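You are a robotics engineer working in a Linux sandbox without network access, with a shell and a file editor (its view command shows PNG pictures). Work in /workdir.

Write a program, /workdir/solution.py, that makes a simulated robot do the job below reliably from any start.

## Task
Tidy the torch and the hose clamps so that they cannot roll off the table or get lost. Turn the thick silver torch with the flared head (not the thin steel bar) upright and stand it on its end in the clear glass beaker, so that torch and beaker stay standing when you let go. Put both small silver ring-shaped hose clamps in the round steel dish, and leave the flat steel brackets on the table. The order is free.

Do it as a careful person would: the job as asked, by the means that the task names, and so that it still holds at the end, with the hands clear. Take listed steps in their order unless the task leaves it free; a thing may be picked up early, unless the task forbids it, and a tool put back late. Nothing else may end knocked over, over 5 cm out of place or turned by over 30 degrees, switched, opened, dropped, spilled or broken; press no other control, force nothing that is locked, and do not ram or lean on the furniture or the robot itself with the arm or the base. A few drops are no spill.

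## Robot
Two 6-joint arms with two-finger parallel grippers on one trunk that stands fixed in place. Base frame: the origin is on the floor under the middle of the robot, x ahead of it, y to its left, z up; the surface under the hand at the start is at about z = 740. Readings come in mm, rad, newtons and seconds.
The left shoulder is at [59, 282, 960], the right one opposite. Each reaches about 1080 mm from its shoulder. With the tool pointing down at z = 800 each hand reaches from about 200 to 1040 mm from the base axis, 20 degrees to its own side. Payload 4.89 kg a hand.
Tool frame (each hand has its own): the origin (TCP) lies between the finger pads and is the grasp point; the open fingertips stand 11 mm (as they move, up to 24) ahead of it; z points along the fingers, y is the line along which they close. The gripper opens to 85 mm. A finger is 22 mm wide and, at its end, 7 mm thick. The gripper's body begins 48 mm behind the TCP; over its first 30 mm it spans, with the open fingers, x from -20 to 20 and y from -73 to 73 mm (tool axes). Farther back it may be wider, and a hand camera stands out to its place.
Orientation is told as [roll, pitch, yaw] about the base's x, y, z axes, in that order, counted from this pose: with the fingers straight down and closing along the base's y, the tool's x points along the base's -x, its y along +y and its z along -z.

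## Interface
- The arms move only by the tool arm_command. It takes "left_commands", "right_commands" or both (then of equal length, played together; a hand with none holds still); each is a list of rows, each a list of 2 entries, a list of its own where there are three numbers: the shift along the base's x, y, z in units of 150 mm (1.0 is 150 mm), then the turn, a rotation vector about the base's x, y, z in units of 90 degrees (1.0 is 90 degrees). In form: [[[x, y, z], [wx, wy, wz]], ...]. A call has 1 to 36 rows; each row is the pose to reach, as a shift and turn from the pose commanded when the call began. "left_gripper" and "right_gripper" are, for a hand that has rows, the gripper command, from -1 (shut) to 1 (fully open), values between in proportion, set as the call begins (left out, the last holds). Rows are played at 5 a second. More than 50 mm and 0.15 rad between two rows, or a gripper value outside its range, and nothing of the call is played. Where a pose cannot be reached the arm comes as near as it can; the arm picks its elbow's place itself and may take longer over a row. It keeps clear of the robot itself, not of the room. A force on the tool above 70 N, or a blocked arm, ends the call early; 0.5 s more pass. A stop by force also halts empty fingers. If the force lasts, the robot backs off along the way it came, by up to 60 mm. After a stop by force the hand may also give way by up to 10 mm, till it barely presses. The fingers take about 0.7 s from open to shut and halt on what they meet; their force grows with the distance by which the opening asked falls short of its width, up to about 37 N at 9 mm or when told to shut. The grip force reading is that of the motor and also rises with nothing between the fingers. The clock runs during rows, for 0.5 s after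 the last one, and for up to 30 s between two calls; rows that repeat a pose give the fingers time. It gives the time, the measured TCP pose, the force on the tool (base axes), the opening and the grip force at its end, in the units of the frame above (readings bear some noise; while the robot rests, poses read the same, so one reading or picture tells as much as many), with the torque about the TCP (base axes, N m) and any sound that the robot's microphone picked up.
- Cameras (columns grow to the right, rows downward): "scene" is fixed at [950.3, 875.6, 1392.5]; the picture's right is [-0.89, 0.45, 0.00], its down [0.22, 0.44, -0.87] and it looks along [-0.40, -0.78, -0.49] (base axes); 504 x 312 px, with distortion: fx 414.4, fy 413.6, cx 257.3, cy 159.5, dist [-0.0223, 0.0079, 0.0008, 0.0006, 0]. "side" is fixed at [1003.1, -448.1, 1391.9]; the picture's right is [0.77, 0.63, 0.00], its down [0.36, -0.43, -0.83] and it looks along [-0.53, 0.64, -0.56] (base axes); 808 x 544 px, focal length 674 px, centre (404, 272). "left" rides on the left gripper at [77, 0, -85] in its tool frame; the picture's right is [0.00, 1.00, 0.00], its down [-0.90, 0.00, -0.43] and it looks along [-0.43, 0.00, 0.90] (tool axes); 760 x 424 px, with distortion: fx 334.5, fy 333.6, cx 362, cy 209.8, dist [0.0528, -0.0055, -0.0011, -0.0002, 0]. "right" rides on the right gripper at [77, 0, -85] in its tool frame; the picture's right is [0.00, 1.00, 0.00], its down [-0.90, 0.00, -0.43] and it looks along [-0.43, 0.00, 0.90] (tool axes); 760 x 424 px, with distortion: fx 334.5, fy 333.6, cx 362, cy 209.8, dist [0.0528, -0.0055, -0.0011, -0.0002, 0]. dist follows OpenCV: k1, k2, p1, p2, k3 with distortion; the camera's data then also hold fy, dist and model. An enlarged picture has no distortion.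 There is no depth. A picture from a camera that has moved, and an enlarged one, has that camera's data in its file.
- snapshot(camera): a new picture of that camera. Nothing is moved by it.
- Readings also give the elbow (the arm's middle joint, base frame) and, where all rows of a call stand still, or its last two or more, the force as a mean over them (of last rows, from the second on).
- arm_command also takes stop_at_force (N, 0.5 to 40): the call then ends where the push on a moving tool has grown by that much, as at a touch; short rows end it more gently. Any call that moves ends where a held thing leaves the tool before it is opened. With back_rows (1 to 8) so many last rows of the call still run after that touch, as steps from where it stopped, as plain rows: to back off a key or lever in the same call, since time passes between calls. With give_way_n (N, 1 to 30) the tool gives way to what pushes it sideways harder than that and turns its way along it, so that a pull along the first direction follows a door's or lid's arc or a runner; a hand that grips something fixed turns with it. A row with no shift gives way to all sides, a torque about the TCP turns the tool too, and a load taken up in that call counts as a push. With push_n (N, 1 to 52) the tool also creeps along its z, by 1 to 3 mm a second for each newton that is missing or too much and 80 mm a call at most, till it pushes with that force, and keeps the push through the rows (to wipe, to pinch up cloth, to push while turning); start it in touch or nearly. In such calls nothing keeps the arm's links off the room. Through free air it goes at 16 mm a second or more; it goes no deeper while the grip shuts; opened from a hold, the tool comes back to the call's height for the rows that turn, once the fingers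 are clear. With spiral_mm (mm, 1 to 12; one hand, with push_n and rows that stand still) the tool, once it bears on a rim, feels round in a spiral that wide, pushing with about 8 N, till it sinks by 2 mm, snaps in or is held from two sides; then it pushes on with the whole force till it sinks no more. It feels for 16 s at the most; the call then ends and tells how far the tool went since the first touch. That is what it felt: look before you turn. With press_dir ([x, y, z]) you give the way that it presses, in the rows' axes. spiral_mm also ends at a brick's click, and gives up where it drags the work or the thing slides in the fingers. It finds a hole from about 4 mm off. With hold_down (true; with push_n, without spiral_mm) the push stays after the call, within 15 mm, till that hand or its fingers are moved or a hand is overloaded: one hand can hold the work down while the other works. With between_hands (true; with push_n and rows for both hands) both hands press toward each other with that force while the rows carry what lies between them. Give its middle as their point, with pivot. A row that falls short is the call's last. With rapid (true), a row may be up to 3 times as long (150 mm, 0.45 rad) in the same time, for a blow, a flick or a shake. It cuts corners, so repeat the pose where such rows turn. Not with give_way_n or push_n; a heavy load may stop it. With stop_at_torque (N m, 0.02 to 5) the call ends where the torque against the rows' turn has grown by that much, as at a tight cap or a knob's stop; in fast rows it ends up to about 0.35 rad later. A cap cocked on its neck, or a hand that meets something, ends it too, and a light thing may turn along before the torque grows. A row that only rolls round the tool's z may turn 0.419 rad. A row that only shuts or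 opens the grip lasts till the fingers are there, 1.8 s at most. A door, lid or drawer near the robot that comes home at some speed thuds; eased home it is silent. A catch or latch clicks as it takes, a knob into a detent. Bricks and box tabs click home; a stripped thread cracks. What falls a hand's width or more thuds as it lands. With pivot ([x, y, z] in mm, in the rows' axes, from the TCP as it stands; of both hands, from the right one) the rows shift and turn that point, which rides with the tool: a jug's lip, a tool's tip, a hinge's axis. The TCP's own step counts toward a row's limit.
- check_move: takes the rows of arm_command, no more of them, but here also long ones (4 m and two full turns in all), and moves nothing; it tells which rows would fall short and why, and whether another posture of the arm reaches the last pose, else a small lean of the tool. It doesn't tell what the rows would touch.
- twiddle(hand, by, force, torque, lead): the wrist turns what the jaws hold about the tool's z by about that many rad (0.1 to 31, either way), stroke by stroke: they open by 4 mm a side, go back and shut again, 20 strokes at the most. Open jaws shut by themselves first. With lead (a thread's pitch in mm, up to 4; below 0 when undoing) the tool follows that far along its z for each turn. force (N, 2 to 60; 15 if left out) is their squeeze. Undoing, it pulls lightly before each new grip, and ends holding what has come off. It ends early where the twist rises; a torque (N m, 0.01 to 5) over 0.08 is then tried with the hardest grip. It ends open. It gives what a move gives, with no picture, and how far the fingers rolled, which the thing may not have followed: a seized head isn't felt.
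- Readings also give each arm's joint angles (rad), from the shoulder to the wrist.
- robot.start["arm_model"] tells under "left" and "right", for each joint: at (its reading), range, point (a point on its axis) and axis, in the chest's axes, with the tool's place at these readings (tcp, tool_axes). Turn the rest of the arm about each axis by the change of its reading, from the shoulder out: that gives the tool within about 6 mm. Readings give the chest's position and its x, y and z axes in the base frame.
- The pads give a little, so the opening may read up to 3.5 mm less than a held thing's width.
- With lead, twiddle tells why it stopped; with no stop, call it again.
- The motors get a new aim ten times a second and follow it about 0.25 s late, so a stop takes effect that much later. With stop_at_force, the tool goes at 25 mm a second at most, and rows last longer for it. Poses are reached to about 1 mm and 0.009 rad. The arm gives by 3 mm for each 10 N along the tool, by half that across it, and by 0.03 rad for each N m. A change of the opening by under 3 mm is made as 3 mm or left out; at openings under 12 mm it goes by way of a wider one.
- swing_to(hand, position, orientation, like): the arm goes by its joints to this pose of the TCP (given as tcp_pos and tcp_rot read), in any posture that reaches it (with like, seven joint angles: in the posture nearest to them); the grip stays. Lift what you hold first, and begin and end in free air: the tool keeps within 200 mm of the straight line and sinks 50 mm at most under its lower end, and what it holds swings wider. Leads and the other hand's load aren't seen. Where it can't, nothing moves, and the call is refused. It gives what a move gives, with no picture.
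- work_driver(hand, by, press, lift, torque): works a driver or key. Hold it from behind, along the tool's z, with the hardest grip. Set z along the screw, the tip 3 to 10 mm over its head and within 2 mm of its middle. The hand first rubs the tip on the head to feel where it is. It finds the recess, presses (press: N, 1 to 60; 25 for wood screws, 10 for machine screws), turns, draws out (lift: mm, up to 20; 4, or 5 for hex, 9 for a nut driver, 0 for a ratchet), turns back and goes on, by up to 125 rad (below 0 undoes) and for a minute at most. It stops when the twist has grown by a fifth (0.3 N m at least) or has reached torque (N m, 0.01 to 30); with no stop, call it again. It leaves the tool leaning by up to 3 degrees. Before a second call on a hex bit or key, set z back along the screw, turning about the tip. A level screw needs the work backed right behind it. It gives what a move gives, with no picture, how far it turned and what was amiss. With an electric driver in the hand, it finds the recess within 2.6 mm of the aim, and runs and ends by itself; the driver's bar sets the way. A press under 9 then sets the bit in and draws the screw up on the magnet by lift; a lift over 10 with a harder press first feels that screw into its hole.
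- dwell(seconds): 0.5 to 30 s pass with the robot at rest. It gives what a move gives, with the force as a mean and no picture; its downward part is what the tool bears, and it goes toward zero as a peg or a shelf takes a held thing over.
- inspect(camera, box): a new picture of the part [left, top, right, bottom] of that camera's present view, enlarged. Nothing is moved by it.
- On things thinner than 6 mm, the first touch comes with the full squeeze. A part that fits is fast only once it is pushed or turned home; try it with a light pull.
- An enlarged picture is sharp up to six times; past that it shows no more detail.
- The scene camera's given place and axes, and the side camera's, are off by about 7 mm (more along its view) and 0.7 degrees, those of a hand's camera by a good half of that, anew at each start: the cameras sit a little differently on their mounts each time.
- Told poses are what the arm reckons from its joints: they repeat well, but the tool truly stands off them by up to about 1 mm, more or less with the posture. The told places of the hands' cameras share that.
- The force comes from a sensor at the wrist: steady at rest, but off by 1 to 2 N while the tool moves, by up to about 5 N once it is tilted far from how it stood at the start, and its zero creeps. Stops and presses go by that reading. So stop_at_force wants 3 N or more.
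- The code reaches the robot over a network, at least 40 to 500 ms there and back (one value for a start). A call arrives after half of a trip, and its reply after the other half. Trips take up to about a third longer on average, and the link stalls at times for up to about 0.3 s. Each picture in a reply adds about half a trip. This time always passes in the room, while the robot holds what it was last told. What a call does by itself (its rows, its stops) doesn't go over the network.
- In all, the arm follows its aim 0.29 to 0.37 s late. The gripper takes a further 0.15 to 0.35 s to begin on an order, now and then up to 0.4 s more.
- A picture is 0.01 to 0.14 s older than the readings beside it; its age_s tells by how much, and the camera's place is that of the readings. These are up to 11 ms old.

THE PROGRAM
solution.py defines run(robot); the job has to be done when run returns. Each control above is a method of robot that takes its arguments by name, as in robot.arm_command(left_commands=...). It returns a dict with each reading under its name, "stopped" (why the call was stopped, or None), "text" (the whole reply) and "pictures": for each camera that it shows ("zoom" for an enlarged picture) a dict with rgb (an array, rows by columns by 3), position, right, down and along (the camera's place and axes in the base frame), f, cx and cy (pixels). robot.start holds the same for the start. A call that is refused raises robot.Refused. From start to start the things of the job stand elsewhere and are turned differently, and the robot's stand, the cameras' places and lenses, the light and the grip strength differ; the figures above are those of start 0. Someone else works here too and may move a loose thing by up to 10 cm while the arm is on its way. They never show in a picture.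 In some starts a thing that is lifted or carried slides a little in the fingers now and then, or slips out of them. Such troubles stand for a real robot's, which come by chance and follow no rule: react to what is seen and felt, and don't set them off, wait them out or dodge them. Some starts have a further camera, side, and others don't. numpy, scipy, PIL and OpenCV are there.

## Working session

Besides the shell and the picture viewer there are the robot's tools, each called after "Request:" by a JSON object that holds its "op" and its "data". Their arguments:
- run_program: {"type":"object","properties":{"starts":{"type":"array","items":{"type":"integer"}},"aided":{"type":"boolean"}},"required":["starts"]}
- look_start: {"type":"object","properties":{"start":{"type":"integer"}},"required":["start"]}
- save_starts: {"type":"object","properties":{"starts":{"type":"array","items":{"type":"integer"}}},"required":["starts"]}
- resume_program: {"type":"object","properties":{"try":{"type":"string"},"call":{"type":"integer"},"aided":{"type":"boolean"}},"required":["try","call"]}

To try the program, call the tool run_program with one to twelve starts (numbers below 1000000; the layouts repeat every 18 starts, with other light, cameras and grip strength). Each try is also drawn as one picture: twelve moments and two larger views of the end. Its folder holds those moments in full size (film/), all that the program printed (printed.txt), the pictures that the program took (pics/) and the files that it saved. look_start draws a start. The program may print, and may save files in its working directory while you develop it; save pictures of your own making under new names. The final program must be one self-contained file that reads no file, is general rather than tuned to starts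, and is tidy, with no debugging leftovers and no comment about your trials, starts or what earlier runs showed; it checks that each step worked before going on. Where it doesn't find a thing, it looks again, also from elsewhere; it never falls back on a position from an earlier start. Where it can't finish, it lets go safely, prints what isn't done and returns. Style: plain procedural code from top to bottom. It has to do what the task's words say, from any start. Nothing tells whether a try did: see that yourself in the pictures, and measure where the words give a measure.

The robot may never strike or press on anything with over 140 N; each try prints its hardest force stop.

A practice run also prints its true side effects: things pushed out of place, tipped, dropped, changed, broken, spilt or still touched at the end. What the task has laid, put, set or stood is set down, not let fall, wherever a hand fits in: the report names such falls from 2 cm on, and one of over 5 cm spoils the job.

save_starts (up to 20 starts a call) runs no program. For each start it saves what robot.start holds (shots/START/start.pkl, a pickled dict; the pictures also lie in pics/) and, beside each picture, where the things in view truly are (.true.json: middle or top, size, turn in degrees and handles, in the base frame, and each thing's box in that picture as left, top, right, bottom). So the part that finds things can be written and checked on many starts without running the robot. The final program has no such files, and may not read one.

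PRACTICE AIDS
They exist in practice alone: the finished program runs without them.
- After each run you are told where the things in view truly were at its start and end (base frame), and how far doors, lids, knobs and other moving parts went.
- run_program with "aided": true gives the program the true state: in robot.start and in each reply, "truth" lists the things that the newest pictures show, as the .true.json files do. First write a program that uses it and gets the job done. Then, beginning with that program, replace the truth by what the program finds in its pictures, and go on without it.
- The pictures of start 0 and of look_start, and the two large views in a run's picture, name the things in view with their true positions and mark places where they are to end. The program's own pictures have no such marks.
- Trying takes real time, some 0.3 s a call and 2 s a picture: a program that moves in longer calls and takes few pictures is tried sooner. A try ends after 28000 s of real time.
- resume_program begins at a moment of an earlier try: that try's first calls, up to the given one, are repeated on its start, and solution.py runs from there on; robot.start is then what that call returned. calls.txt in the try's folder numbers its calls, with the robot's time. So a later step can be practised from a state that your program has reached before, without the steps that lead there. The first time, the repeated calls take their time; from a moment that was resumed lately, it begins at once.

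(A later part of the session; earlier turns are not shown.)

Request:
{"op": "run_program", "data": {"starts": [1,2,3,4,5,6], "aided": true}}

```text
start 1: the program ran to its end; ended at 167 s after 80 calls; force stops 0; side effects: none; picture: runs/004_start1/film.png
truly, at the start (base frame, mm): torch middle [603.0, -420.0, 762.0], turned -103.0 degrees; measuring beaker middle [522.0, -611.0, 787.0], turned 43.0 degrees; hose clamp middle [869.0, 204.0, 750.0], turned -90.0 degrees; parts dish middle [480.0, 222.0, 761.0], turned 20.0 degrees; hose clamp middle [899.0, 139.0, 750.0], turned -90.0 degrees; extension bar middle [500.0, -130.0, 749.0], turned 0.0 degrees; plus key middle [716.0, 196.0, 785.0], slid to -0.0 (shut 0.0, open 2.0); power key middle [703.0, 194.0, 771.0], slid to -0.0 (shut 0.0, open 2.0)
truly, at the end (base frame, mm): torch middle [520.0, -614.0, 826.0], turned 69.0 degrees; measuring beaker middle [522.0, -611.0, 787.0], turned 43.0 degrees; hose clamp middle [503.0, 229.0, 760.0], turned 180.0 degrees; parts dish middle [480.0, 222.0, 761.0], turned 20.0 degrees; hose clamp middle [449.0, 230.0, 760.0], turned -180.0 degrees; right clamp screw middle [431.0, 236.0, 760.0], turned to 0.2 degrees (shut 0.0, open 360.0); left clamp screw middle [485.0, 236.0, 760.0], turned to 0.2 degrees (shut 0.0, open 360.0); right clamp band middle [452.0, 210.0, 760.0], turned to 0.0 degrees (shut 0.0, open 15.0); left clamp band middle [506.0, 209.0, 760.0], turned to 0.0 degrees (shut 0.0, open 15.0)
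truly, parts that move: plus key slides from 0 (shut) to 2 (open) mm: -0 at the start, -0 to -0 on the way, -0 at the end; power key slides from 0 (shut) to 2 (open) mm: -0 at the start, -0 to -0 on the way, -0 at the end; minus key slides from 0 (shut) to 2 (open) mm: -0 at the start, -0 to -0 on the way, -0 at the end; throttle grip turns from 0 (shut) to 65 (open) degrees: -0 at the start, -0 to -0 on the way, -0 at the end; zip slider slides from 0 (shut) to 197 (open) mm: 0 at the start, 0 to 0 on the way, 0 at the end; left clamp screw turns from 0 (shut) to 360 (open) degrees: 0 at the start, 0 to 0.2 on the way, 0.2 at the end; left clamp band turns from 0 (shut) to 15 (open) degrees: -0 at the start, -0 to -0 on the way, 0 at the end; cut-off lever turns from 0 (shut) to 26 (open) degrees: -0 at the start, -0 to -0 on the way, -0 at the end
80.0, 222.0, 761.0], 20.0, 0), (' clamp', [449.0, 230.0, 760.0], -180.0, 0)]
  mv right 145.4 [412.47, -640.7, 980.5, 1.05, -0.84] [412.5, -640.6, 980.2] F [-0.3, 0.2, -2.5] o 30.0 28.9  
  pic 24 held3 [('torch', [416.0, -635.0, 939.0], 71.0, 94), ('beaker', [522.0, -611.0, 787.0], 43.0, 0), (' clamp', [503.0, 229.0, 760.0], 180.0, 0), ('s dish', [480.0, 222.0, 761.0], 20.0, 0), (' clamp', [449.0, 230.0, 760.0], -180.0, 0)]
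  pic 25 beakerside [('torch', [416.0, -635.0, 939.0], 71.0, 94), ('beaker', [522.0, -611.0, 787.0], 43.0, 0), (' clamp', [503.0, 229.0, 760.0], 180.0, 0), ('s dish', [480.0, 222.0, 761.0], 20.0, 0), (' clamp', [449.0, 230.0, 760.0], -180.0, 0)]
  mv right 148.4 [516.76, -620.08, 980.5, 1.05, -0.84] [517.1, -620.1, 981.1] F [-0.7, 0.4, -2.3] o 30.0 28.6  
  pic 26 held4 [('torch', [521.0, -615.0, 939.0], 66.0, 93), ('beaker', [522.0, -611.0, 787.0], 43.0, 0), (' clamp', [503.0, 229.0, 760.0], 180.0, 0), ('s dish', [480.0, 222.0, 761.0], 20.0, 0), (' clamp', [449.0, 230.0, 760.0], -180.0, 0)]
  mv right 152.5 [516.92, -620.09, 913.38, 1.05, -0.84] [516.8, -620.1, 913.1] F [-0.9, 0.6, -1.8] o 30.0 28.6  
  mv right 155.6 [516.76, -620.08, 850.5, 1.05, -0.84] [516.8, -620.0, 867.7] F [-0.6, 0.0, 1.5] o 30.0 28.6 stopped in row 12 (right hand): the force on the tool changed by as much as was asked; the 
  pic 27 in [('torch', [520.0, -614.0, 826.0], 72.0, 93), ('beaker', [522.0, -611.0, 787.0], 43.0, 0), (' clamp', [503.0, 229.0, 760.0], 180.0, 0), ('s dish', [480.0, 222.0, 761.0], 20.0, 0), (' clamp', [449.0, 230.0, 760.0], -180.0, 0)]
  mv right 158.2 [516.8, -620.2, 867.8, 1.04, -0.84] [516.8, -620.2, 867.8] F [-0.9, 0.2, -0.2] o 50.2 0.1  
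  mv right 160.5 [486.8, -672.16, 907.8, 1.04, -0.84] [486.3, -672.3, 907.1] F [-0.8, 0.6, -0.5] o 50.2 0.1  
  pic 28 stand [('torch', [520.0, -614.0, 826.0], 69.0, 93), ('beaker', [522.0, -611.0, 787.0], 43.0, 0), (' clamp', [503.0, 229.0, 760.0], 180.0, 0), ('s dish', [480.0, 222.0, 761.0], 20.0, 0), (' clamp', [449.0, 230.0, 760.0], -180.0, 0)]
  mv right 163.0 [486.3, -672.3, 1000.0, 1.04, -0.84] [486.1, -672.2, 1000.6] F [-1.0, 0.7, -0.6] o 50.2 0.0  
  mv right 166.6 [457.1, -611.0, 1047.99, 0.0, 0.0] [457.6, -611.0, 1047.9] F [0.1, 0.1, -0.1] o 50.2 0.1  
  pic 29 final [('torch', [520.0, -614.0, 826.0], 69.0, 93), ('beaker', [522.0, -611.0, 787.0], 43.0, 0), (' clamp', [503.0, 229.0, 760.0], 180.0, 0), ('s dish', [480.0, 222.0, 761.0], 20.0, 0), (' clamp', [449.0, 230.0, 760.0], -180.0, 0)]

start 2: the program ran to its end; ended at 170 s after 81 calls; force stops 0; side effects: none; picture: runs/004_start2/film.png
truly, at the start (base frame, mm): torch middle [494.0, -77.0, 762.0], turned 37.0 degrees; measuring beaker middle [408.0, -215.0, 787.0], turned -54.0 degrees; hose clamp middle [869.0, 254.0, 750.0], turned -90.0 degrees; parts dish middle [508.0, 373.0, 761.0], turned 157.0 degrees; hose clamp middle [899.0, 189.0, 750.0], turned -90.0 degrees; plus key middle [716.0, 246.0, 785.0], slid to -0.0 (shut 0.0, open 2.0); display lead middle [723.0, 339.0, 752.0]; power key middle [703.0, 244.0, 771.0], slid to -0.0 (shut 0.0, open 2.0); minus key middle [690.0, 243.0, 757.0], slid to -0.0 (shut 0.0, open 2.0); extension bar middle [435.0, 90.0, 749.0], turned 0.0 degrees; throttle grip middle [804.0, 331.0, 760.0], turned to -0.0 degrees (shut 0.0, open 65.0); handlebar display middle [733.0, 219.0, 767.0], turned -90.0 degrees
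truly, at the end (base frame, mm): torch middle [407.0, -212.0, 826.0], turned -81.0 degrees; measuring beaker middle [408.0, -215.0, 787.0], turned -54.0 degrees; hose clamp middle [531.0, 380.0, 760.0], turned -180.0 degrees; parts dish middle [508.0, 373.0, 761.0], turned 157.0 degrees; hose clamp middle [478.0, 380.0, 760.0], turned -179.0 degrees; right clamp screw middle [460.0, 387.0, 760.0], turned to 0.2 degrees (shut 0.0, open 360.0); left clamp screw middle [513.0, 387.0, 760.0], turned to 0.2 degrees (shut 0.0, open 360.0); right clamp band middle [482.0, 360.0, 760.0], turned to 0.0 degrees (shut 0.0, open 15.0); left clamp band middle [535.0, 360.0, 760.0], turned to 0.0 degrees (shut 0.0, open 15.0); extension bar middle [435.0, 90.0, 749.0], turned 0.0 degrees
truly, parts that move: plus key slides from 0 (shut) to 2 (open) mm: -0 at the start, -0 to -0 on the way, -0 at the end; power key slides from 0 (shut) to 2 (open) mm: -0 at the start, -0 to -0 on the way, -0 at the end; minus key slides from 0 (shut) to 2 (open) mm: -0 at the start, -0 to -0 on the way, -0 at the end; throttle grip turns from 0 (shut) to 65 (open) degrees: -0 at the start, -0 to -0 on the way, -0 at the end; zip slider slides from 0 (shut) to 197 (open) mm: 0 at the start, 0 to 0 on the way, 0 at the end; left clamp screw turns from 0 (shut) to 360 (open) degrees: 0 at the start, 0 to 0.2 on the way, 0.2 at the end; left clamp band turns from 0 (shut) to 15 (open) degrees: -0 at the start, -0 to -0 on the way, 0 at the end; cut-off lever turns from 0 (shut) to 26 (open) degrees: -0 at the start, -0 to -0 on the way, -0 at the end
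157.0, 0), (' clamp', [478.0, 380.0, 760.0], -179.0, 0)]
  mv right 148.1 [488.0, -132.97, 980.5, -1.57, -1.24] [488.4, -132.4, 980.3] F [2.1, 0.8, -2.5] o 29.6 20.9  
  pic 24 held3 [('torch', [488.0, -141.0, 938.0], -75.0, 93), ('beaker', [408.0, -215.0, 787.0], -54.0, 0), (' clamp', [531.0, 380.0, 760.0], -180.0, 0), ('s dish', [508.0, 373.0, 761.0], 157.0, 0), (' clamp', [478.0, 380.0, 760.0], -179.0, 0)]
  pic 25 beakerside [('torch', [488.0, -141.0, 938.0], -75.0, 93), ('beaker', [408.0, -215.0, 787.0], -54.0, 0), (' clamp', [531.0, 380.0, 760.0], -180.0, 0), ('s dish', [508.0, 373.0, 761.0], 157.0, 0), (' clamp', [478.0, 380.0, 760.0], -179.0, 0)]
  mv right 151.1 [408.0, -202.97, 980.5, -1.57, -1.24] [407.6, -203.4, 980.1] F [2.3, 0.9, -2.3] o 29.6 20.1  
  pic 26 held4 [('torch', [407.0, -212.0, 938.0], -76.0, 93), ('beaker', [408.0, -215.0, 787.0], -54.0, 0), (' clamp', [531.0, 380.0, 760.0], -180.0, 0), ('s dish', [508.0, 373.0, 761.0], 157.0, 0), (' clamp', [478.0, 380.0, 760.0], -179.0, 0)]
  mv right 155.1 [407.8, -203.19, 915.3, -1.58, -1.24] [408.5, -203.2, 915.3] F [1.9, 0.4, -2.2] o 29.6 20.9  
  mv right 158.1 [408.0, -202.97, 850.5, -1.57, -1.24] [407.4, -203.2, 868.1] F [2.0, 0.5, 1.1] o 29.6 21.2 stopped in row 12 (right hand): the force on the tool changed by as much as was asked; the 
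  pic 27 in [('torch', [407.0, -212.0, 826.0], -81.0, 93), ('beaker', [408.0, -215.0, 787.0], -54.0, 0), (' clamp', [531.0, 380.0, 760.0], -180.0, 0), ('s dish', [508.0, 373.0, 761.0], 157.0, 0), (' clamp', [478.0, 380.0, 760.0], -179.0, 0)]
  mv right 160.6 [407.4, -203.2, 868.1, -1.57, -1.24] [407.4, -203.2, 868.1] F [1.9, 0.6, -0.5] o 50.0 0.1  
  mv right 163.0 [407.4, -143.2, 908.1, -1.57, -1.24] [407.4, -143.2, 907.8] F [2.1, 0.5, -0.7] o 50.0 0.1  
  pic 28 stand [('torch', [407.0, -212.0, 826.0], -81.0, 93), ('beaker', [408.0, -215.0, 787.0], -54.0, 0), (' clamp', [531.0, 380.0, 760.0], -180.0, 0), ('s dish', [508.0, 373.0, 761.0], 157.0, 0), (' clamp', [478.0, 380.0, 760.0], -179.0, 0)]
  mv right 165.6 [407.4, -143.2, 1000.0, -1.56, -1.24] [407.6, -142.9, 1000.1] F [2.0, 0.9, -0.9] o 50.0 0.0  
  mv right 170.2 [343.1, -215.0, 1047.99, 0.0, 0.0] [343.2, -215.1, 1048.3] F [-0.1, 0.7, -0.2] o 50.0 0.2  
  pic 29 final [('torch', [407.0, -212.0, 826.0], -81.0, 93), ('beaker', [408.0, -215.0, 787.0], -54.0, 0), (' clamp', [531.0, 380.0, 760.0], -180.0, 0), ('s dish', [508.0, 373.0, 761.0], 157.0, 0), (' clamp', [478.0, 380.0, 760.0], -179.0, 0)]

start 3: the program ran to its end; ended at 191 s after 81 calls; force stops 0; side effects: none; picture: runs/004_start3/film.png
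truly, at the start (base frame, mm): torch middle [459.0, -161.0, 762.0], turned -22.0 degrees; measuring beaker middle [590.0, -281.0, 787.0], turned -82.0 degrees; hose clamp middle [869.0, 254.0, 750.0], turned -90.0 degrees; parts dish middle [521.0, 275.0, 761.0], turned -159.0 degrees; hose clamp middle [899.0, 189.0, 750.0], turned -90.0 degrees; cut-off brake middle [768.0, -408.0, 756.0], turned -90.0 degrees; plus key middle [716.0, 246.0, 785.0], slid to -0.0 (shut 0.0, open 2.0); power key middle [703.0, 244.0, 771.0], slid to -0.0 (shut 0.0, open 2.0); minus key middle [690.0, 242.0, 757.0], slid to -0.0 (shut 0.0, open 2.0)
truly, at the end (base frame, mm): torch middle [592.0, -283.0, 826.0], turned 114.0 degrees; measuring beaker middle [590.0, -281.0, 787.0], turned -82.0 degrees; hose clamp middle [544.0, 282.0, 760.0], turned -179.0 degrees; parts dish middle [521.0, 275.0, 761.0], turned -159.0 degrees; hose clamp middle [490.0, 283.0, 760.0], turned -180.0 degrees; right clamp screw middle [472.0, 289.0, 760.0], turned to 0.2 degrees (shut 0.0, open 360.0); left clamp screw middle [525.0, 288.0, 760.0], turned to 0.2 degrees (shut 0.0, open 360.0); right clamp band middle [493.0, 262.0, 760.0], turned to 0.0 degrees (shut 0.0, open 15.0); left clamp band middle [547.0, 262.0, 760.0], turned to 0.0 degrees (shut 0.0, open 15.0); cut-off brake middle [768.0, -408.0, 756.0], turned -90.0 degrees; extension bar middle [500.0, 44.0, 749.0], turned 0.0 degrees
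truly, parts that move: plus key slides from 0 (shut) to 2 (open) mm: -0 at the start, -0 to -0 on the way, -0 at the end; power key slides from 0 (shut) to 2 (open) mm: -0 at the start, -0 to -0 on the way, -0 at the end; minus key slides from 0 (shut) to 2 (open) mm: -0 at the start, -0 to -0 on the way, -0 at the end; zip slider slides from 0 (shut) to 197 (open) mm: 0 at the start, 0 to 0 on the way, 0 at the end; throttle grip turns from 0 (shut) to 65 (open) degrees: -0 at the start, -0 to -0 on the way, -0 at the end; left clamp screw turns from 0 (shut) to 360 (open) degrees: 0 at the start, 0 to 0.2 on the way, 0.2 at the end; left clamp band turns from 0 (shut) to 15 (open) degrees: -0 at the start, -0 to -0 on the way, 0 at the end; cut-off lever turns from 0 (shut) to 26 (open) degrees: -0 at the start, -0 to -0 on the way, -0 at the end
', [490.0, 283.0, 760.0], -180.0, 0)]
  mv right 165.5 [533.56, -379.45, 980.5, 1.83, -0.84] [533.9, -379.0, 980.4] F [-0.7, -0.6, -2.4] o 30.1 23.1  
  pic 24 held3 [('torch', [532.0, -372.0, 939.0], 114.0, 94), ('beaker', [590.0, -281.0, 787.0], -82.0, 0), (' clamp', [544.0, 282.0, 760.0], -179.0, 0), ('s dish', [521.0, 275.0, 761.0], -159.0, 0), (' clamp', [490.0, 283.0, 760.0], -180.0, 0)]
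  pic 25 beakerside [('torch', [532.0, -372.0, 939.0], 114.0, 94), ('beaker', [590.0, -281.0, 787.0], -82.0, 0), (' clamp', [544.0, 282.0, 760.0], -179.0, 0), ('s dish', [521.0, 275.0, 761.0], -159.0, 0), (' clamp', [490.0, 283.0, 760.0], -180.0, 0)]
  mv right 169.3 [592.71, -291.13, 980.5, 1.83, -0.84] [592.6, -291.1, 980.4] F [-0.3, -1.6, -2.6] o 30.1 23.1  
  pic 26 held4 [('torch', [591.0, -284.0, 939.0], 114.0, 94), ('beaker', [590.0, -281.0, 787.0], -82.0, 0), (' clamp', [544.0, 282.0, 760.0], -179.0, 0), ('s dish', [521.0, 275.0, 761.0], -159.0, 0), (' clamp', [490.0, 283.0, 760.0], -180.0, 0)]
  mv right 173.8 [592.66, -291.11, 915.45, 1.83, -0.84] [592.6, -290.9, 915.9] F [-0.3, -0.9, -2.3] o 30.1 23.2  
  mv right 177.0 [592.71, -291.13, 850.5, 1.83, -0.84] [593.0, -290.7, 867.6] F [-0.1, -0.9, -1.8] o 30.1 22.8 stopped in row 12 (right hand): the force on the tool changed by as much as was asked; the 
  pic 27 in [('torch', [592.0, -284.0, 826.0], 115.0, 93), ('beaker', [590.0, -281.0, 787.0], -82.0, 0), (' clamp', [544.0, 282.0, 760.0], -179.0, 0), ('s dish', [521.0, 275.0, 761.0], -159.0, 0), (' clamp', [490.0, 283.0, 760.0], -180.0, 0)]
  mv right 180.1 [593.2, -290.9, 867.9, 1.84, -0.85] [593.2, -290.9, 867.9] F [-0.1, -1.3, 0.1] o 50.4 0.1  
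  mv right 182.7 [608.73, -348.86, 907.9, 1.84, -0.85] [607.8, -349.3, 907.4] F [-0.2, -0.9, -0.8] o 50.4 0.1  
  pic 28 stand [('torch', [592.0, -283.0, 826.0], 114.0, 93), ('beaker', [590.0, -281.0, 787.0], -82.0, 0), (' clamp', [544.0, 282.0, 760.0], -179.0, 0), ('s dish', [521.0, 275.0, 761.0], -159.0, 0), (' clamp', [490.0, 283.0, 760.0], -180.0, 0)]
  mv right 185.8 [607.8, -349.3, 1000.0, 1.83, -0.85] [608.3, -349.5, 999.9] F [-0.1, -1.4, -0.6] o 50.4 0.0  
  mv right 190.8 [525.1, -281.0, 1047.99, 0.0, 0.0] [525.2, -280.6, 1047.7] F [0.2, -0.2, -0.1] o 50.4 0.0  
  pic 29 final [('torch', [592.0, -283.0, 826.0], 114.0, 93), ('beaker', [590.0, -281.0, 787.0], -82.0, 0), (' clamp', [544.0, 282.0, 760.0], -179.0, 0), ('s dish', [521.0, 275.0, 761.0], -159.0, 0), (' clamp', [490.0, 283.0, 760.0], -180.0, 0)]

start 4: the program ran to its end; ended at 207 s after 102 calls; force stops 0; side effects: none; picture: runs/004_start4/film.png
truly, at the start (base frame, mm): torch middle [590.0, -206.0, 762.0], turned 87.0 degrees; measuring beaker middle [434.0, -528.0, 787.0], turned 7.0 degrees; hose clamp middle [919.0, 204.0, 750.0], turned -90.0 degrees; parts dish middle [530.0, 185.0, 761.0], turned 107.0 degrees; hose clamp middle [949.0, 139.0, 750.0], turned -90.0 degrees; plus key middle [766.0, 196.0, 785.0], slid to -0.0 (shut 0.0, open 2.0); extension bar middle [550.0, -6.0, 749.0], turned 0.0 degrees; power key middle [753.0, 194.0, 771.0], slid to -0.0 (shut 0.0, open 2.0); minus key middle [740.0, 192.0, 757.0], slid to -0.0 (shut 0.0, open 2.0)
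truly, at the end (base frame, mm): torch middle [432.0, -530.0, 826.0], turned -121.0 degrees; measuring beaker middle [434.0, -528.0, 787.0], turned 7.0 degrees; hose clamp middle [553.0, 192.0, 760.0], turned -178.0 degrees; parts dish middle [530.0, 185.0, 761.0], turned 107.0 degrees; hose clamp middle [949.0, 139.0, 750.0], turned -90.0 degrees; right clamp screw middle [942.0, 120.0, 750.0], turned to -0.0 degrees (shut 0.0, open 360.0); right clamp band middle [969.0, 142.0, 750.0], turned to 0.0 degrees (shut 0.0, open 15.0); torque arm middle [952.0, 150.0, 742.0], turned -90.0 degrees; axle plate middle [951.0, 133.0, 742.0], turned -90.0 degrees; axle plate middle [931.0, 194.0, 742.0], turned -90.0 degrees; torque arm middle [928.0, 215.0, 742.0], turned -90.0 degrees; plus key middle [797.0, 188.0, 785.0], slid to -0.0 (shut 0.0, open 2.0); handlebar display middle [807.0, 157.0, 767.0], turned -104.0 degrees; motor controller middle [1061.0, 222.0, 770.0], turned -78.0 degrees; twist throttle middle [930.0, 285.0, 761.0], turned -78.0 degrees; case lid middle [918.0, -12.0, 780.0], turned to -0.0 degrees (shut 0.0, open 170.0)
truly, parts that move: plus key slides from 0 (shut) to 2 (open) mm: -0 at the start, -0 to -0 on the way, -0 at the end; power key slides from 0 (shut) to 2 (open) mm: -0 at the start, -0 to -0 on the way, -0 at the end; minus key slides from 0 (shut) to 2 (open) mm: -0 at the start, -0 to -0 on the way, -0 at the end; throttle grip turns from 0 (shut) to 65 (open) degrees: -0 at the start, -0 to -0 on the way, -0 at the end; zip slider slides from 0 (shut) to 197 (open) mm: 0 at the start, 0 to 0 on the way, 0 at the end; left clamp screw turns from 0 (shut) to 360 (open) degrees: 0 at the start, 0 to 0.3 on the way, 0.3 at the end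; left clamp band turns from 0 (shut) to 15 (open) degrees: -0 at the start, -0 to -0 on the way, 0 at the end; cut-off lever turns from 0 (shut) to 26 (open) degrees: -0 at the start, -0 to -0 on the way, -0 at the end
07.0, 0), (' clamp', [949.0, 139.0, 750.0], -90.0, 0)]
  mv right 183.1 [547.48, -527.66, 980.5, -2.36, -0.84] [547.2, -527.4, 980.9] F [1.4, -0.6, -3.6] o 30.1 35.9  
  pic 36 held3 [('torch', [542.0, -532.0, 939.0], -130.0, 97), ('beaker', [434.0, -528.0, 787.0], 7.0, 0), (' clamp', [553.0, 192.0, 760.0], -178.0, 0), ('s dish', [530.0, 185.0, 761.0], 107.0, 0), (' clamp', [949.0, 139.0, 750.0], -90.0, 0)]
  pic 37 beakerside [('torch', [542.0, -532.0, 939.0], -130.0, 97), ('beaker', [434.0, -528.0, 787.0], 7.0, 0), (' clamp', [553.0, 192.0, 760.0], -178.0, 0), ('s dish', [530.0, 185.0, 761.0], 107.0, 0), (' clamp', [949.0, 139.0, 750.0], -90.0, 0)]
  mv right 186.2 [441.41, -520.59, 980.5, -2.36, -0.84] [441.3, -521.1, 979.9] F [1.8, -0.7, -3.8] o 30.1 35.6  
  pic 38 held4 [('torch', [436.0, -526.0, 938.0], -134.0, 97), ('beaker', [434.0, -528.0, 787.0], 7.0, 0), (' clamp', [553.0, 192.0, 760.0], -178.0, 0), ('s dish', [530.0, 185.0, 761.0], 107.0, 0), (' clamp', [949.0, 139.0, 750.0], -90.0, 0)]
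  mv right 190.3 [441.36, -520.84, 915.2, -2.35, -0.85] [441.3, -520.8, 915.6] F [1.3, -1.1, -3.1] o 29.7 36.1  
  mv right 193.3 [441.41, -520.59, 850.5, -2.36, -0.84] [441.6, -520.7, 869.3] F [0.6, -0.6, -0.3] o 29.7 36.0 stopped in row 11 (right hand): the force on the tool changed by as much as was asked; the 
  pic 39 in [('torch', [436.0, -525.0, 827.0], -128.0, 97), ('beaker', [434.0, -528.0, 787.0], 7.0, 0), (' clamp', [553.0, 192.0, 760.0], -178.0, 0), ('s dish', [530.0, 185.0, 761.0], 107.0, 0), (' clamp', [949.0, 139.0, 750.0], -90.0, 0)]
  mv right 195.9 [441.6, -520.7, 869.3, -2.36, -0.85] [441.6, -520.7, 869.3] F [0.6, -1.0, -1.0] o 49.7 0.1  
  mv right 198.4 [484.03, -478.27, 909.3, -2.36, -0.85] [483.5, -477.8, 908.8] F [1.2, -0.1, -1.2] o 50.0 0.0  
  pic 40 stand [('torch', [432.0, -530.0, 826.0], -121.0, 93), ('beaker', [434.0, -528.0, 787.0], 7.0, 0), (' clamp', [553.0, 192.0, 760.0], -178.0, 0), ('s dish', [530.0, 185.0, 761.0], 107.0, 0), (' clamp', [949.0, 139.0, 750.0], -90.0, 0)]
  mv right 201.0 [483.5, -477.8, 1000.0, -2.36, -0.85] [483.8, -478.0, 1000.6] F [1.0, -0.1, -1.4] o 50.0 0.1  
  mv right 206.6 [369.1, -528.0, 1047.99, 0.0, 0.0] [369.3, -527.4, 1048.0] F [0.8, -0.5, -0.2] o 50.0 0.1  
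  pic 41 final [('torch', [432.0, -530.0, 826.0], -121.0, 93), ('beaker', [434.0, -528.0, 787.0], 7.0, 0), (' clamp', [553.0, 192.0, 760.0], -178.0, 0), ('s dish', [530.0, 185.0, 761.0], 107.0, 0), (' clamp', [949.0, 139.0, 750.0], -90.0, 0)]

start 5: the program ran to its end; ended at 166 s after 82 calls; force stops 0; side effects: none; picture: runs/004_start5/film.png
truly, at the start (base frame, mm): torch middle [597.0, -91.0, 762.0], turned 30.0 degrees; measuring beaker middle [610.0, -238.0, 787.0], turned 11.0 degrees; hose clamp middle [869.0, 304.0, 750.0], turned -90.0 degrees; parts dish middle [410.0, 348.0, 761.0], turned 82.0 degrees; hose clamp middle [899.0, 239.0, 750.0], turned -90.0 degrees; plus key middle [716.0, 296.0, 785.0], slid to -0.0 (shut 0.0, open 2.0); power key middle [703.0, 294.0, 771.0], slid to -0.0 (shut 0.0, open 2.0); cut-off brake middle [768.0, -358.0, 756.0], turned -90.0 degrees; minus key middle [690.0, 292.0, 757.0], slid to -0.0 (shut 0.0, open 2.0); display lead middle [723.0, 389.0, 752.0]; handlebar display middle [733.0, 269.0, 767.0], turned -90.0 degrees; throttle grip middle [805.0, 381.0, 760.0], turned to -0.0 degrees (shut 0.0, open 65.0)
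truly, at the end (base frame, mm): torch middle [610.0, -234.0, 826.0], turned -96.0 degrees; measuring beaker middle [610.0, -238.0, 787.0], turned 11.0 degrees; hose clamp middle [432.0, 356.0, 760.0], turned -179.0 degrees; parts dish middle [410.0, 348.0, 761.0], turned 82.0 degrees; hose clamp middle [378.0, 355.0, 760.0], turned -180.0 degrees; left clamp screw middle [414.0, 362.0, 760.0], turned to 0.2 degrees (shut 0.0, open 360.0); right clamp screw middle [359.0, 362.0, 760.0], turned to 0.3 degrees (shut 0.0, open 360.0); left clamp band middle [436.0, 336.0, 760.0], turned to 0.0 degrees (shut 0.0, open 15.0); right clamp band middle [381.0, 335.0, 760.0], turned to 0.0 degrees (shut 0.0, open 15.0); cut-off brake middle [768.0, -358.0, 756.0], turned -90.0 degrees; extension bar middle [500.0, 207.0, 749.0], turned 0.0 degrees; cut-off lever middle [820.0, -431.0, 750.0], turned to -0.0 degrees (shut 0.0, open 26.0)
truly, parts that move: plus key slides from 0 (shut) to 2 (open) mm: -0 at the start, -0 to -0 on the way, -0 at the end; power key slides from 0 (shut) to 2 (open) mm: -0 at the start, -0 to -0 on the way, -0 at the end; minus key slides from 0 (shut) to 2 (open) mm: -0 at the start, -0 to -0 on the way, -0 at the end; throttle grip turns from 0 (shut) to 65 (open) degrees: -0 at the start, -0 to -0 on the way, -0 at the end; zip slider slides from 0 (shut) to 197 (open) mm: 0 at the start, 0 to 0 on the way, 0 at the end; left clamp screw turns from 0 (shut) to 360 (open) degrees: 0 at the start, 0 to 0.2 on the way, 0.2 at the end; case lid turns from 0 (shut) to 170 (open) degrees: -0 at the start, -0 to -0 on the way, -0 at the end; left clamp band turns from 0 (shut) to 15 (open) degrees: -0 at the start, -0 to -0 on the way, 0 at the end
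 82.0, 0), (' clamp', [378.0, 355.0, 760.0], -180.0, 0)]
  mv right 144.3 [708.11, -180.96, 980.5, -1.83, -0.84] [708.6, -181.3, 979.9] F [-0.2, -2.9, -1.7] o 30.0 39.4  
  pic 24 held3 [('torch', [706.0, -187.0, 938.0], -91.0, 93), ('beaker', [610.0, -238.0, 787.0], 11.0, 0), (' clamp', [432.0, 356.0, 760.0], -179.0, 0), ('s dish', [410.0, 348.0, 761.0], 82.0, 0), (' clamp', [378.0, 355.0, 760.0], -180.0, 0)]
  pic 25 beakerside [('torch', [706.0, -187.0, 938.0], -91.0, 93), ('beaker', [610.0, -238.0, 787.0], 11.0, 0), (' clamp', [432.0, 356.0, 760.0], -179.0, 0), ('s dish', [410.0, 348.0, 761.0], 82.0, 0), (' clamp', [378.0, 355.0, 760.0], -180.0, 0)]
  mv right 147.0 [612.71, -227.87, 980.5, -1.83, -0.84] [612.0, -227.8, 981.5] F [1.3, -2.4, -1.3] o 30.0 39.9  
  pic 26 held4 [('torch', [609.0, -234.0, 939.0], -99.0, 93), ('beaker', [610.0, -238.0, 787.0], 11.0, 0), (' clamp', [432.0, 356.0, 760.0], -179.0, 0), ('s dish', [410.0, 348.0, 761.0], 82.0, 0), (' clamp', [378.0, 355.0, 760.0], -180.0, 0)]
  mv right 151.0 [612.37, -227.84, 913.57, -1.83, -0.84] [612.5, -227.6, 913.5] F [0.4, -2.6, -1.5] o 30.0 39.6  
  mv right 153.9 [612.71, -227.87, 850.5, -1.83, -0.84] [612.4, -227.8, 868.1] F [-0.1, -3.0, 1.6] o 30.0 39.5 stopped in row 12 (right hand): the force on the tool changed by as much as was asked; the 
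  pic 27 in [('torch', [610.0, -234.0, 826.0], -93.0, 93), ('beaker', [610.0, -238.0, 787.0], 11.0, 0), (' clamp', [432.0, 356.0, 760.0], -179.0, 0), ('s dish', [410.0, 348.0, 761.0], 82.0, 0), (' clamp', [378.0, 355.0, 760.0], -180.0, 0)]
  mv right 156.3 [612.3, -227.8, 868.1, -1.84, -0.84] [612.3, -227.8, 868.1] F [-0.2, -2.9, 0.8] o 50.0 0.0  
  mv right 158.6 [627.83, -169.84, 908.1, -1.84, -0.84] [628.0, -169.9, 908.4] F [0.1, -3.5, -0.1] o 50.0 0.1  
  pic 28 stand [('torch', [610.0, -234.0, 826.0], -96.0, 93), ('beaker', [610.0, -238.0, 787.0], 11.0, 0), (' clamp', [432.0, 356.0, 760.0], -179.0, 0), ('s dish', [410.0, 348.0, 761.0], 82.0, 0), (' clamp', [378.0, 355.0, 760.0], -180.0, 0)]
  mv right 161.0 [628.0, -169.9, 1000.0, -1.84, -0.84] [628.1, -169.7, 999.4] F [0.2, -2.8, 0.0] o 50.0 0.1  
  mv right 165.7 [545.1, -238.0, 1047.99, 0.0, 0.0] [545.0, -238.1, 1048.5] F [0.6, 0.2, 0.0] o 50.0 0.0  
  pic 29 final [('torch', [610.0, -234.0, 826.0], -96.0, 93), ('beaker', [610.0, -238.0, 787.0], 11.0, 0), (' clamp', [432.0, 356.0, 760.0], -179.0, 0), ('s dish', [410.0, 348.0, 761.0], 82.0, 0), (' clamp', [378.0, 355.0, 760.0], -180.0, 0)]

start 6: the program ran to its end; ended at 191 s after 90 calls; force stops 0; side effects: none; picture: runs/004_start6/film.png
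truly, at the start (base frame, mm): torch middle [573.0, -164.0, 762.0], turned -34.0 degrees; measuring beaker middle [477.0, -596.0, 787.0], turned 113.0 degrees; hose clamp middle [869.0, 304.0, 750.0], turned -90.0 degrees; parts dish middle [473.0, 91.0, 761.0], turned 20.0 degrees; hose clamp middle [899.0, 239.0, 750.0], turned -90.0 degrees; cut-off brake middle [768.0, -358.0, 756.0], turned -90.0 degrees; cut-off lever middle [820.0, -431.0, 750.0], turned to -0.0 degrees (shut 0.0, open 26.0); plus key middle [716.0, 296.0, 785.0], slid to -0.0 (shut 0.0, open 2.0); brake lead middle [884.0, -363.0, 742.0]; power key middle [703.0, 294.0, 771.0], slid to -0.0 (shut 0.0, open 2.0); handlebar display middle [733.0, 269.0, 767.0], turned -90.0 degrees; minus key middle [690.0, 292.0, 757.0], slid to -0.0 (shut 0.0, open 2.0); zip slider middle [758.0, 163.0, 765.0], slid to 0.0 (shut 0.0, open 197.0); extension bar middle [500.0, -52.0, 749.0], turned 0.0 degrees; brake plug middle [950.0, -257.0, 744.0], turned 0.0 degrees
truly, at the end (base frame, mm): torch middle [476.0, -600.0, 826.0], turned 69.0 degrees; measuring beaker middle [477.0, -596.0, 787.0], turned 113.0 degrees; hose clamp middle [496.0, 98.0, 760.0], turned -180.0 degrees; parts dish middle [473.0, 91.0, 761.0], turned 20.0 degrees; hose clamp middle [441.0, 99.0, 760.0], turned -180.0 degrees
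truly, parts that move: cut-off lever turns from 0 (shut) to 26 (open) degrees: -0 at the start, -0 to -0 on the way, -0 at the end; plus key slides from 0 (shut) to 2 (open) mm: -0 at the start, -0 to -0 on the way, -0 at the end; power key slides from 0 (shut) to 2 (open) mm: -0 at the start, -0 to -0 on the way, -0 at the end; minus key slides from 0 (shut) to 2 (open) mm: -0 at the start, -0 to -0 on the way, -0 at the end; zip slider slides from 0 (shut) to 197 (open) mm: 0 at the start, 0 to 0 on the way, 0 at the end; throttle grip turns from 0 (shut) to 65 (open) degrees: -0 at the start, -0 to -0 on the way, -0 at the end; left clamp screw turns from 0 (shut) to 360 (open) degrees: 0 at the start, 0 to 0.3 on the way, 0.3 at the end; left clamp band turns from 0 (shut) to 15 (open) degrees: -0 at the start, -0 to -0 on the way, 0 at the end
, ('s dish', [473.0, 91.0, 761.0], 20.0, 0), (' clamp', [441.0, 99.0, 760.0], -180.0, 0)]
  mv right 169.6 [367.47, -625.7, 980.5, 1.05, -0.84] [367.3, -625.5, 979.9] F [0.5, 0.8, -2.6] o 29.9 40.9  
  pic 27 held3 [('torch', [371.0, -620.0, 938.0], 60.0, 93), ('beaker', [477.0, -596.0, 787.0], 113.0, 0), (' clamp', [496.0, 98.0, 760.0], -180.0, 0), ('s dish', [473.0, 91.0, 761.0], 20.0, 0), (' clamp', [441.0, 99.0, 760.0], -180.0, 0)]
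  pic 28 beakerside [('torch', [371.0, -620.0, 938.0], 60.0, 93), ('beaker', [477.0, -596.0, 787.0], 113.0, 0), (' clamp', [496.0, 98.0, 760.0], -180.0, 0), ('s dish', [473.0, 91.0, 761.0], 20.0, 0), (' clamp', [441.0, 99.0, 760.0], -180.0, 0)]
  mv right 172.5 [471.76, -605.08, 980.5, 1.05, -0.84] [471.9, -605.1, 981.0] F [0.7, 0.5, -2.8] o 29.9 40.6  
  pic 29 held4 [('torch', [476.0, -599.0, 940.0], 69.0, 93), ('beaker', [477.0, -596.0, 787.0], 113.0, 0), (' clamp', [496.0, 98.0, 760.0], -180.0, 0), ('s dish', [473.0, 91.0, 761.0], 20.0, 0), (' clamp', [441.0, 99.0, 760.0], -180.0, 0)]
  mv right 176.6 [471.83, -605.09, 913.33, 1.05, -0.84] [471.5, -605.2, 913.1] F [1.1, 0.8, -2.8] o 29.9 41.0  
  mv right 179.5 [471.76, -605.08, 850.5, 1.05, -0.84] [472.7, -604.8, 867.7] F [0.7, 0.5, 1.1] o 29.9 41.5 stopped in row 12 (right hand): the force on the tool changed by as much as was asked; the 
  pic 30 in [('torch', [477.0, -600.0, 826.0], 65.0, 93), ('beaker', [477.0, -596.0, 787.0], 113.0, 0), (' clamp', [496.0, 98.0, 760.0], -180.0, 0), ('s dish', [473.0, 91.0, 761.0], 20.0, 0), (' clamp', [441.0, 99.0, 760.0], -180.0, 0)]
  mv right 182.2 [471.8, -605.0, 867.8, 1.04, -0.84] [471.8, -605.0, 867.8] F [0.9, 0.6, -0.9] o 49.9 0.1  
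  mv right 184.6 [441.8, -656.96, 907.8, 1.04, -0.84] [441.7, -656.5, 907.9] F [0.8, 0.9, -1.2] o 49.9 0.0  
  pic 31 stand [('torch', [476.0, -600.0, 826.0], 69.0, 93), ('beaker', [477.0, -596.0, 787.0], 113.0, 0), (' clamp', [496.0, 98.0, 760.0], -180.0, 0), ('s dish', [473.0, 91.0, 761.0], 20.0, 0), (' clamp', [441.0, 99.0, 760.0], -180.0, 0)]
  mv right 187.1 [441.7, -656.5, 1000.0, 1.05, -0.84] [442.0, -656.7, 999.4] F [0.7, 0.7, -1.4] o 49.9 0.0  
  mv right 190.6 [412.1, -596.0, 1047.99, -0.0, 0.0] [412.1, -596.2, 1048.6] F [0.5, 0.4, -0.6] o 49.9 0.0  
  pic 32 final [('torch', [476.0, -600.0, 826.0], 69.0, 93), ('beaker', [477.0, -596.0, 787.0], 113.0, 0), (' clamp', [496.0, 98.0, 760.0], -180.0, 0), ('s dish', [473.0, 91.0, 761.0], 20.0, 0), (' clamp', [441.0, 99.0, 760.0], -180.0, 0)]
```

```bash
cd /workdir; cat > lg.py <<'E'
import sys,re
f,a,b=sys.argv[1],float(sys.argv[2]),float(sys.argv[3])
t=0
for l in open(f):
    m=re.match(r'  mv \w+ ([\d.]+)',l)
    if m:t=float(m.group(1))
    if a<=t<=b:print(l.rstrip().replace('.0,',',').replace('.0]',']')[:210])
E
python3 lg.py runs/004_start4/printed.txt 84 112; echo; grep -n "LOST\|MOVED\|tilt" runs/004_start*/printed.txt | cut -c1-100; grep -B8 -A4 "LOST\|MOVED" runs/004_start6/printed.txt | sed 's/\.0,/,/g' | cut -c1-200;  grep "held[0-3]" runs/004_start4/printed.txt | cut -c1-70; grep -A1 "^tilt" runs/004_start2/printed.txt | cut -c1-200
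```

```text
  mv left 86.2 [555, 185, 880, 0, 0] [554.7, 184.8, 879.9] F [0.2, 0.3, 0] o 40.9 35.1
  pic 16 dish [('torch', [590, -206, 762], 87, 0), ('beaker', [434, -528, 787], 7, 0), (' clamp', [550, 192, 861], -178, 4), ('s dish', [530, 185, 761], 107, 0), (' clamp', [949, 139, 750], -90, 0)]
  mv left 88.6 [557, 185, 800, 0, 0] [556.9, 184.9, 800.3] F [0.3, 0.1, -0.1] o 40.9 34.5
  mv left 91.3 [556.9, 184.9, 760, 0, 0] [557.5, 184.8, 780.1] F [0.1, 0.2, -0.3] o 40.9 35.2 stopped in row 10 (left hand): the force on the tool changed by as much as was asked; the
  mv left 93.7 [557.4, 184.8, 780.2, 0, -0] [557.4, 184.8, 780.2] F [0.1, 0.5, -0.5] o 51.4 0.0
  mv left 95.9 [557.4, 184.8, 850, 0, -0] [556.9, 184.8, 849.9] F [-0.3, 0.5, -0.4] o 51.4 0.1
  mv left 98.7 [545.34, 185, 893.68, -0, 0.3] [545.9, 185, 894.3] F [1.5, 0.6, -0.4] o 51.4 0.0
  pic 17 indish [('torch', [590, -206, 762], 87, 0), ('beaker', [434, -528, 787], 7, 0), (' clamp', [553, 192, 760], -178, 0), ('s dish', [530, 185, 761], 107, 0), (' clamp', [949, 139, 750], -90, 0)]
  pic 18 ring [('torch', [590, -206, 762], 87, 0), ('beaker', [434, -528, 787], 7, 0), (' clamp', [553, 192, 760], -178, 0), ('s dish', [530, 185, 761], 107, 0), (' clamp', [949, 139, 750], -90, 0)]
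  pic 19 ringnear [('torch', [590, -206, 762], 87, 0), ('beaker', [434, -528, 787], 7, 0), (' clamp', [553, 192, 760], -178, 0), ('s dish', [530, 185, 761], 107, 0), (' clamp', [949, 139, 750], -90, 0)]
  mv left 109.1 [750.95, 164, 831.65, 0.78, 0.15] [750.2, 163.8, 831.6] F [1.1, 0.7, 0.1] o 51.4 0.0

runs/004_start1/printed.txt:65:tilt 0.7853981633974483 True 29.284942996444784
runs/004_start2/printed.txt:65:tilt 0.7853981633974483 False -16.23733530322657
runs/004_start2/printed.txt:66:tilt 0.6632251157578453 False -8.417060535240537
runs/004_start2/printed.txt:67:tilt 0.5235987755982988 False 2.5468748736232953
runs/004_start2/printed.txt:68:tilt 0.3839724354387525 True 14.167348418729318
runs/004_start3/printed.txt:65:tilt 0.7853981633974483 True 29.284942996444784
runs/004_start4/printed.txt:38:LOST
runs/004_start4/printed.txt:63:LOST
runs/004_start4/printed.txt:74:LOST
runs/004_start4/printed.txt:83:LOST
runs/004_start4/printed.txt:91:tilt 0.7853981633974483 True 29.284942996444784
runs/004_start5/printed.txt:66:tilt 0.7853981633974483 True 29.284942996444784
runs/004_start6/printed.txt:65:tilt 0.7853981633974483 True 29.284942996444784
runs/004_start6/printed.txt:70:MOVED
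runs/004_start6/printed.txt:76:tilt 0.7853981633974483 True 29.284942996444784
  pic 18 beaker [('torch', [573, -164, 762.0], -34, 0), ('beaker', [477, -596, 787.0], 113, 0), (' clamp', [496, 98, 760.0], -180, 0), ('s dish', [473, 91, 761.0], 20, 0), (' clamp', [441, 99, 760.0],
  mv right 122.6 [529.69, -164, 980.41, -0, 0.1] [530, -163.7, 980.1] F [-0.2, 0, -0.7] o 85.3 0.1  
  pic 19 torch [('torch', [573, -164, 762.0], -34, 0), ('beaker', [477, -596, 787.0], 113, 0), (' clamp', [496, 98, 760.0], -180, 0), ('s dish', [473, 91, 761.0], 20, 0), (' clamp', [441, 99, 760.0], 
tilt 0.7853981633974483 True 29.284942996444784
every row is in reach
  mv right 126.8 [535.21, -148.95, 980.1, 1.62, 0.54] [535.1, -149.2, 980.6] F [0.9, -0.8, -0.9] o 52.5 0.0  
  mv right 130.7 [538.18, -140.51, 836.49, 2.55, 0.79] [538.2, -140.5, 836.1] F [2.3, -0.7, 0.0] o 52.5 0.1  
  pic 20 torchnear [('torch', [642, -202, 762.0], -33, 0), ('beaker', [477, -596, 787.0], 113, 0), (' clamp', [496, 98, 760.0], -180, 0), ('s dish', [473, 91, 761.0], 20, 0), (' clamp', [441, 99, 760.
MOVED
  mv right 134.8 [508.79, -306.14, 987.51, 1.62, 0.54] [508.2, -306.3, 987.8] F [1.1, -0.7, -0.1] o 52.0 0.0  
  mv right 138.7 [457.33, -596, 987.51, 0, 0.1] [458, -595.7, 987.2] F [-0.2, 0.6, -0.4] o 52.5 0.0  
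  pic 21 beaker [('torch', [642, -202, 762.0], -33, 0), ('beaker', [477, -596, 787.0], 113, 0), (' clamp', [496, 98, 760.0], -180, 0), ('s dish', [473, 91, 761.0], 20, 0), (' clamp', [441, 99, 760.0],
  mv right 142.4 [598.69, -202, 980.41, -0, 0.1] [599.1, -202.1, 980.8] F [-0.7, -0.2, -0.7] o 52.5 0.1  
  pic 33 held0 [('torch', [589.0, -206.0, 762.0], 87.0, 0), ('beaker',
  pic 34 held1 [('torch', [589.0, -206.0, 884.0], 87.0, 4), ('beaker',
  pic 35 held2 [('torch', [589.0, -223.0, 956.0], 87.0, 50), ('beaker'
  pic 36 held3 [('torch', [542.0, -532.0, 939.0], -130.0, 97), ('beake
tilt 0.7853981633974483 False -16.23733530322657
tilt 0.6632251157578453 False -8.417060535240537
tilt 0.5235987755982988 False 2.5468748736232953
tilt 0.3839724354387525 True 14.167348418729318
every row is in reach
```

```bash
cd /workdir; sed -n '26,46p' runs/004_start4/printed.txt | sed "s/\.0,/,/g; s/('torch'[^)]*), //; s/('beaker'[^)]*), //; s/('s dish'[^)]*), //" | cut -c1-220; echo ...; sed -n '56,84p' runs/004_start4/printed.txt | sed "s/\.0,/,/g; s/('torch'[^)]*), //; s/('beaker'[^)]*), //; s/('s dish'[^)]*), //" | cut -c1-330
```

```text
  mv right 36.6 [525.31, -415.14, 998.14, 1.4, 0.0] [525.7, -415.3, 997.4] F [0.6, -0.2, 0.6] o 85.0 0.0  
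True
  pic 9 cal [(' clamp', [919, 204, 750.0], -90, 0), (' clamp', [949, 139, 750.0], -90, 0)]
  mv right 40.7 [430, -470, 1090, 0, 0.0] [429.8, -470.5, 1090.6] F [0.5, -0.2, 0.1] o 85.0 0.0  
  mv left 45.9 [916, 208, 900, 0, 0.0] [916.1, 208.4, 899.7] F [0, -0.1, 0.0] o 62.3 0.0  
  pic 10 ring [(' clamp', [919, 204, 750.0], -90, 0), (' clamp', [949, 139, 750.0], -90, 0)]
  mv left 51.0 [926, 208, 820, 1.57, 0.0] [925.4, 207.9, 820.7] F [0.5, -0.4, -0.2] o 62.3 0.1  
  pic 11 ringnear [(' clamp', [919, 204, 750.0], -90, 0), (' clamp', [949, 139, 750.0], -90, 0)]
  mv left 54.5 [926, 208, 769, 1.57, 0.0] [926.2, 208.4, 768.9] F [-0.3, 0.5, 0.5] o 62.3 0.0  
  mv left 56.9 [926.2, 208.3, 769.1, 1.57, 0.0] [926.2, 208.3, 769.1] F [-0.5, 0.5, 0.4] o 40.9 35.1  
  mv left 58.8 [926.2, 208.3, 850, 1.57, 0.0] [926.4, 208, 841.4] F [0.1, 0.3, 0.3] o 30.1 0.0 stopped in row 7 (left hand): the held thing left the tool; the commanded pose is now the  
  pic 12 dish [(' clamp', [927, 219, 750.0], -90, 0), (' clamp', [949, 139, 750.0], -90, 0)]
LOST
  mv left 61.8 [926.3, 208.1, 841.2, 1.56, 0.0] [926.3, 208.1, 841.2] F [-0.1, 0.3, -0.2] o 61.6 0.0  
  pic 13 lost [(' clamp', [927, 219, 750.0], -90, 0), (' clamp', [949, 139, 750.0], -90, 0)]
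  mv left 66.8 [916, 208, 900, 0, 0.0] [916.3, 208.3, 900.5] F [0, 0.3, 0.2] o 61.6 0.0  
  pic 14 ring [(' clamp', [927, 219, 750.0], -90, 0), (' clamp', [949, 139, 750.0], -90, 0)]
  mv left 72.1 [934, 223, 820, 1.57, 0.0] [933.4, 222.7, 819.3] F [0, -0.2, -0.2] o 61.6 0.1  
  pic 15 ringnear [(' clamp', [927, 219, 750.0], -90, 0), (' clamp', [949, 139, 750.0], -90, 0)]
  mv left 75.6 [934, 223, 769, 1.57, 0.0] [934.4, 223.5, 769.0] F [-0.4, 0, 0.2] o 61.6 0.0  
  mv left 78.2 [934.4, 223.5, 769.2, 1.57, 0.0] [934.4, 223.5, 769.2] F [-0.5, 0, 0.5] o 40.9 35.7  
...
  pic 18 ring [(' clamp', [553, 192, 760.0], -178, 0), (' clamp', [949, 139, 750.0], -90, 0)]
  pic 19 ringnear [(' clamp', [553, 192, 760.0], -178, 0), (' clamp', [949, 139, 750.0], -90, 0)]
  mv left 109.1 [750.95, 164, 831.65, 0.78, 0.15] [750.2, 163.8, 831.6] F [1.1, 0.7, 0.1] o 51.4 0.0  
  mv left 112.4 [956, 143, 769, 1.57, 0.0] [801.7, 159.1, 816.4] F [1, 0.2, 0.0] o 51.4 0.0 stopped in row 7 (left hand): the force on the tool changed by as much as was asked; the c 
  mv left 115.4 [802.3, 159.6, 819.9, 1, 0.11] [802.3, 159.6, 819.9] F [-2, 1, 8.1] o 0.0 26.3  
  mv left 116.7 [802.3, 159.6, 850, 1, 0.11] [801.9, 159.8, 838.4] F [0.4, 0, -0.3] o 0.0 29.2 stopped in row 4 (left hand): the held thing left the tool; the commanded pose is now the  
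  pic 20 dish [(' clamp', [553, 192, 760.0], -178, 0), (' clamp', [949, 139, 750.0], -90, 0)]
LOST
  mv left 119.7 [801.9, 159.8, 838.4, 1, 0.11] [801.9, 159.8, 838.4] F [0.3, -0.1, -0.4] o 62.3 0.1  
  mv left 122.1 [801.9, 159.8, 1000, 1, 0.11] [801.3, 159.5, 1000.0] F [0.4, 0.4, -0.1] o 62.6 0.1  
  pic 21 lost [(' clamp', [553, 192, 760.0], -178, 0), (' clamp', [949, 139, 750.0], -90, 0)]
  pic 22 ring [(' clamp', [553, 192, 760.0], -178, 0), (' clamp', [949, 139, 750.0], -90, 0)]
  pic 23 ringnear [(' clamp', [553, 192, 760.0], -178, 0), (' clamp', [949, 139, 750.0], -90, 0)]
  mv left 129.6 [878.65, 151.25, 884.5, 1.28, 0.06] [879.3, 151.8, 884.5] F [0.2, 0.5, 0.6] o 62.3 0.1  
  mv left 135.3 [956, 143, 769, 1.57, 0.0] [943.4, 144, 784.8] F [0.3, -0.2, -0.2] o 62.3 0.0  ['left hand out of reach, approached as far as the arm can: row 13 (row 13: joint 3 at its end (1 is at the shoulder); short by 11.0 mm and 0.017 rad)']
  mv left 138.1 [943.4, 144.1, 785, 1.53, 0.01] [943.4, 144.1, 785.0] F [-0.1, -0.2, 0.2] o 0.0 29.1  
  mv left 139.7 [943.4, 144.1, 850, 1.53, 0.01] [941.7, 145, 810.8] F [0.2, 0.2, -0.2] o 0.0 29.5  ['left hand out of reach, approached as far as the arm can: row 4 (row 4: joint 3 at its end (1 is at the shoulder); short by 13.0 mm and 0.0 rad)']
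  pic 24 dish [(' clamp', [553, 192, 760.0], -178, 0), (' clamp', [949, 139, 750.0], -90, 0)]
LOST
  mv left 142.8 [941.3, 144.6, 811, 1.53, 0.01] [941.3, 144.6, 811.0] F [-0.2, 0.4, -0.3] o 61.9 0.0  
  pic 25 lost [(' clamp', [553, 192, 760.0], -178, 0), (' clamp', [949, 139, 750.0], -90, 0)]
  pic 26 ring [(' clamp', [553, 192, 760.0], -178, 0), (' clamp', [949, 139, 750.0], -90, 0)]
  pic 27 ringnear [(' clamp', [553, 192, 760.0], -178, 0), (' clamp', [949, 139, 750.0], -90, 0)]
  mv left 145.1 [956, 143, 769, 1.57, 0.0] [942.8, 144.9, 802.5] F [-0.1, 0.2, 0.4] o 61.9 0.2  ['left hand out of reach, approached as far as the arm can: row 3 (row 3: joint 3 at its end (1 is at the shoulder); short by 10.0 mm and 0.017 rad)']
  mv left 147.9 [942.8, 144.9, 802.4, 1.54, 0.01] [942.8, 144.9, 802.4] F [-0.2, -0.3, 0.3] o 0.0 28.8  
  mv left 149.3 [942.8, 144.9, 850, 1.54, 0.01] [941, 145.5, 814.5] F [-0.2, 0.3, -0.6] o 0.0 28.8  ['left hand out of reach, approached as far as the arm can: row 3 (row 3: joint 3 at its end (1 is at the shoulder); short by 12.0 mm and 0.0 rad)']
  pic 28 dish [(' clamp', [553, 192, 760.0], -178, 0), (' clamp', [949, 139, 750.0], -90, 0)]
LOST
  mv left 152.3 [941, 145.6, 814.2, 1.54, 0.01] [941, 145.6, 814.2] F [-0.3, 0.5, -0.5] o 62.3 0.1  
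```

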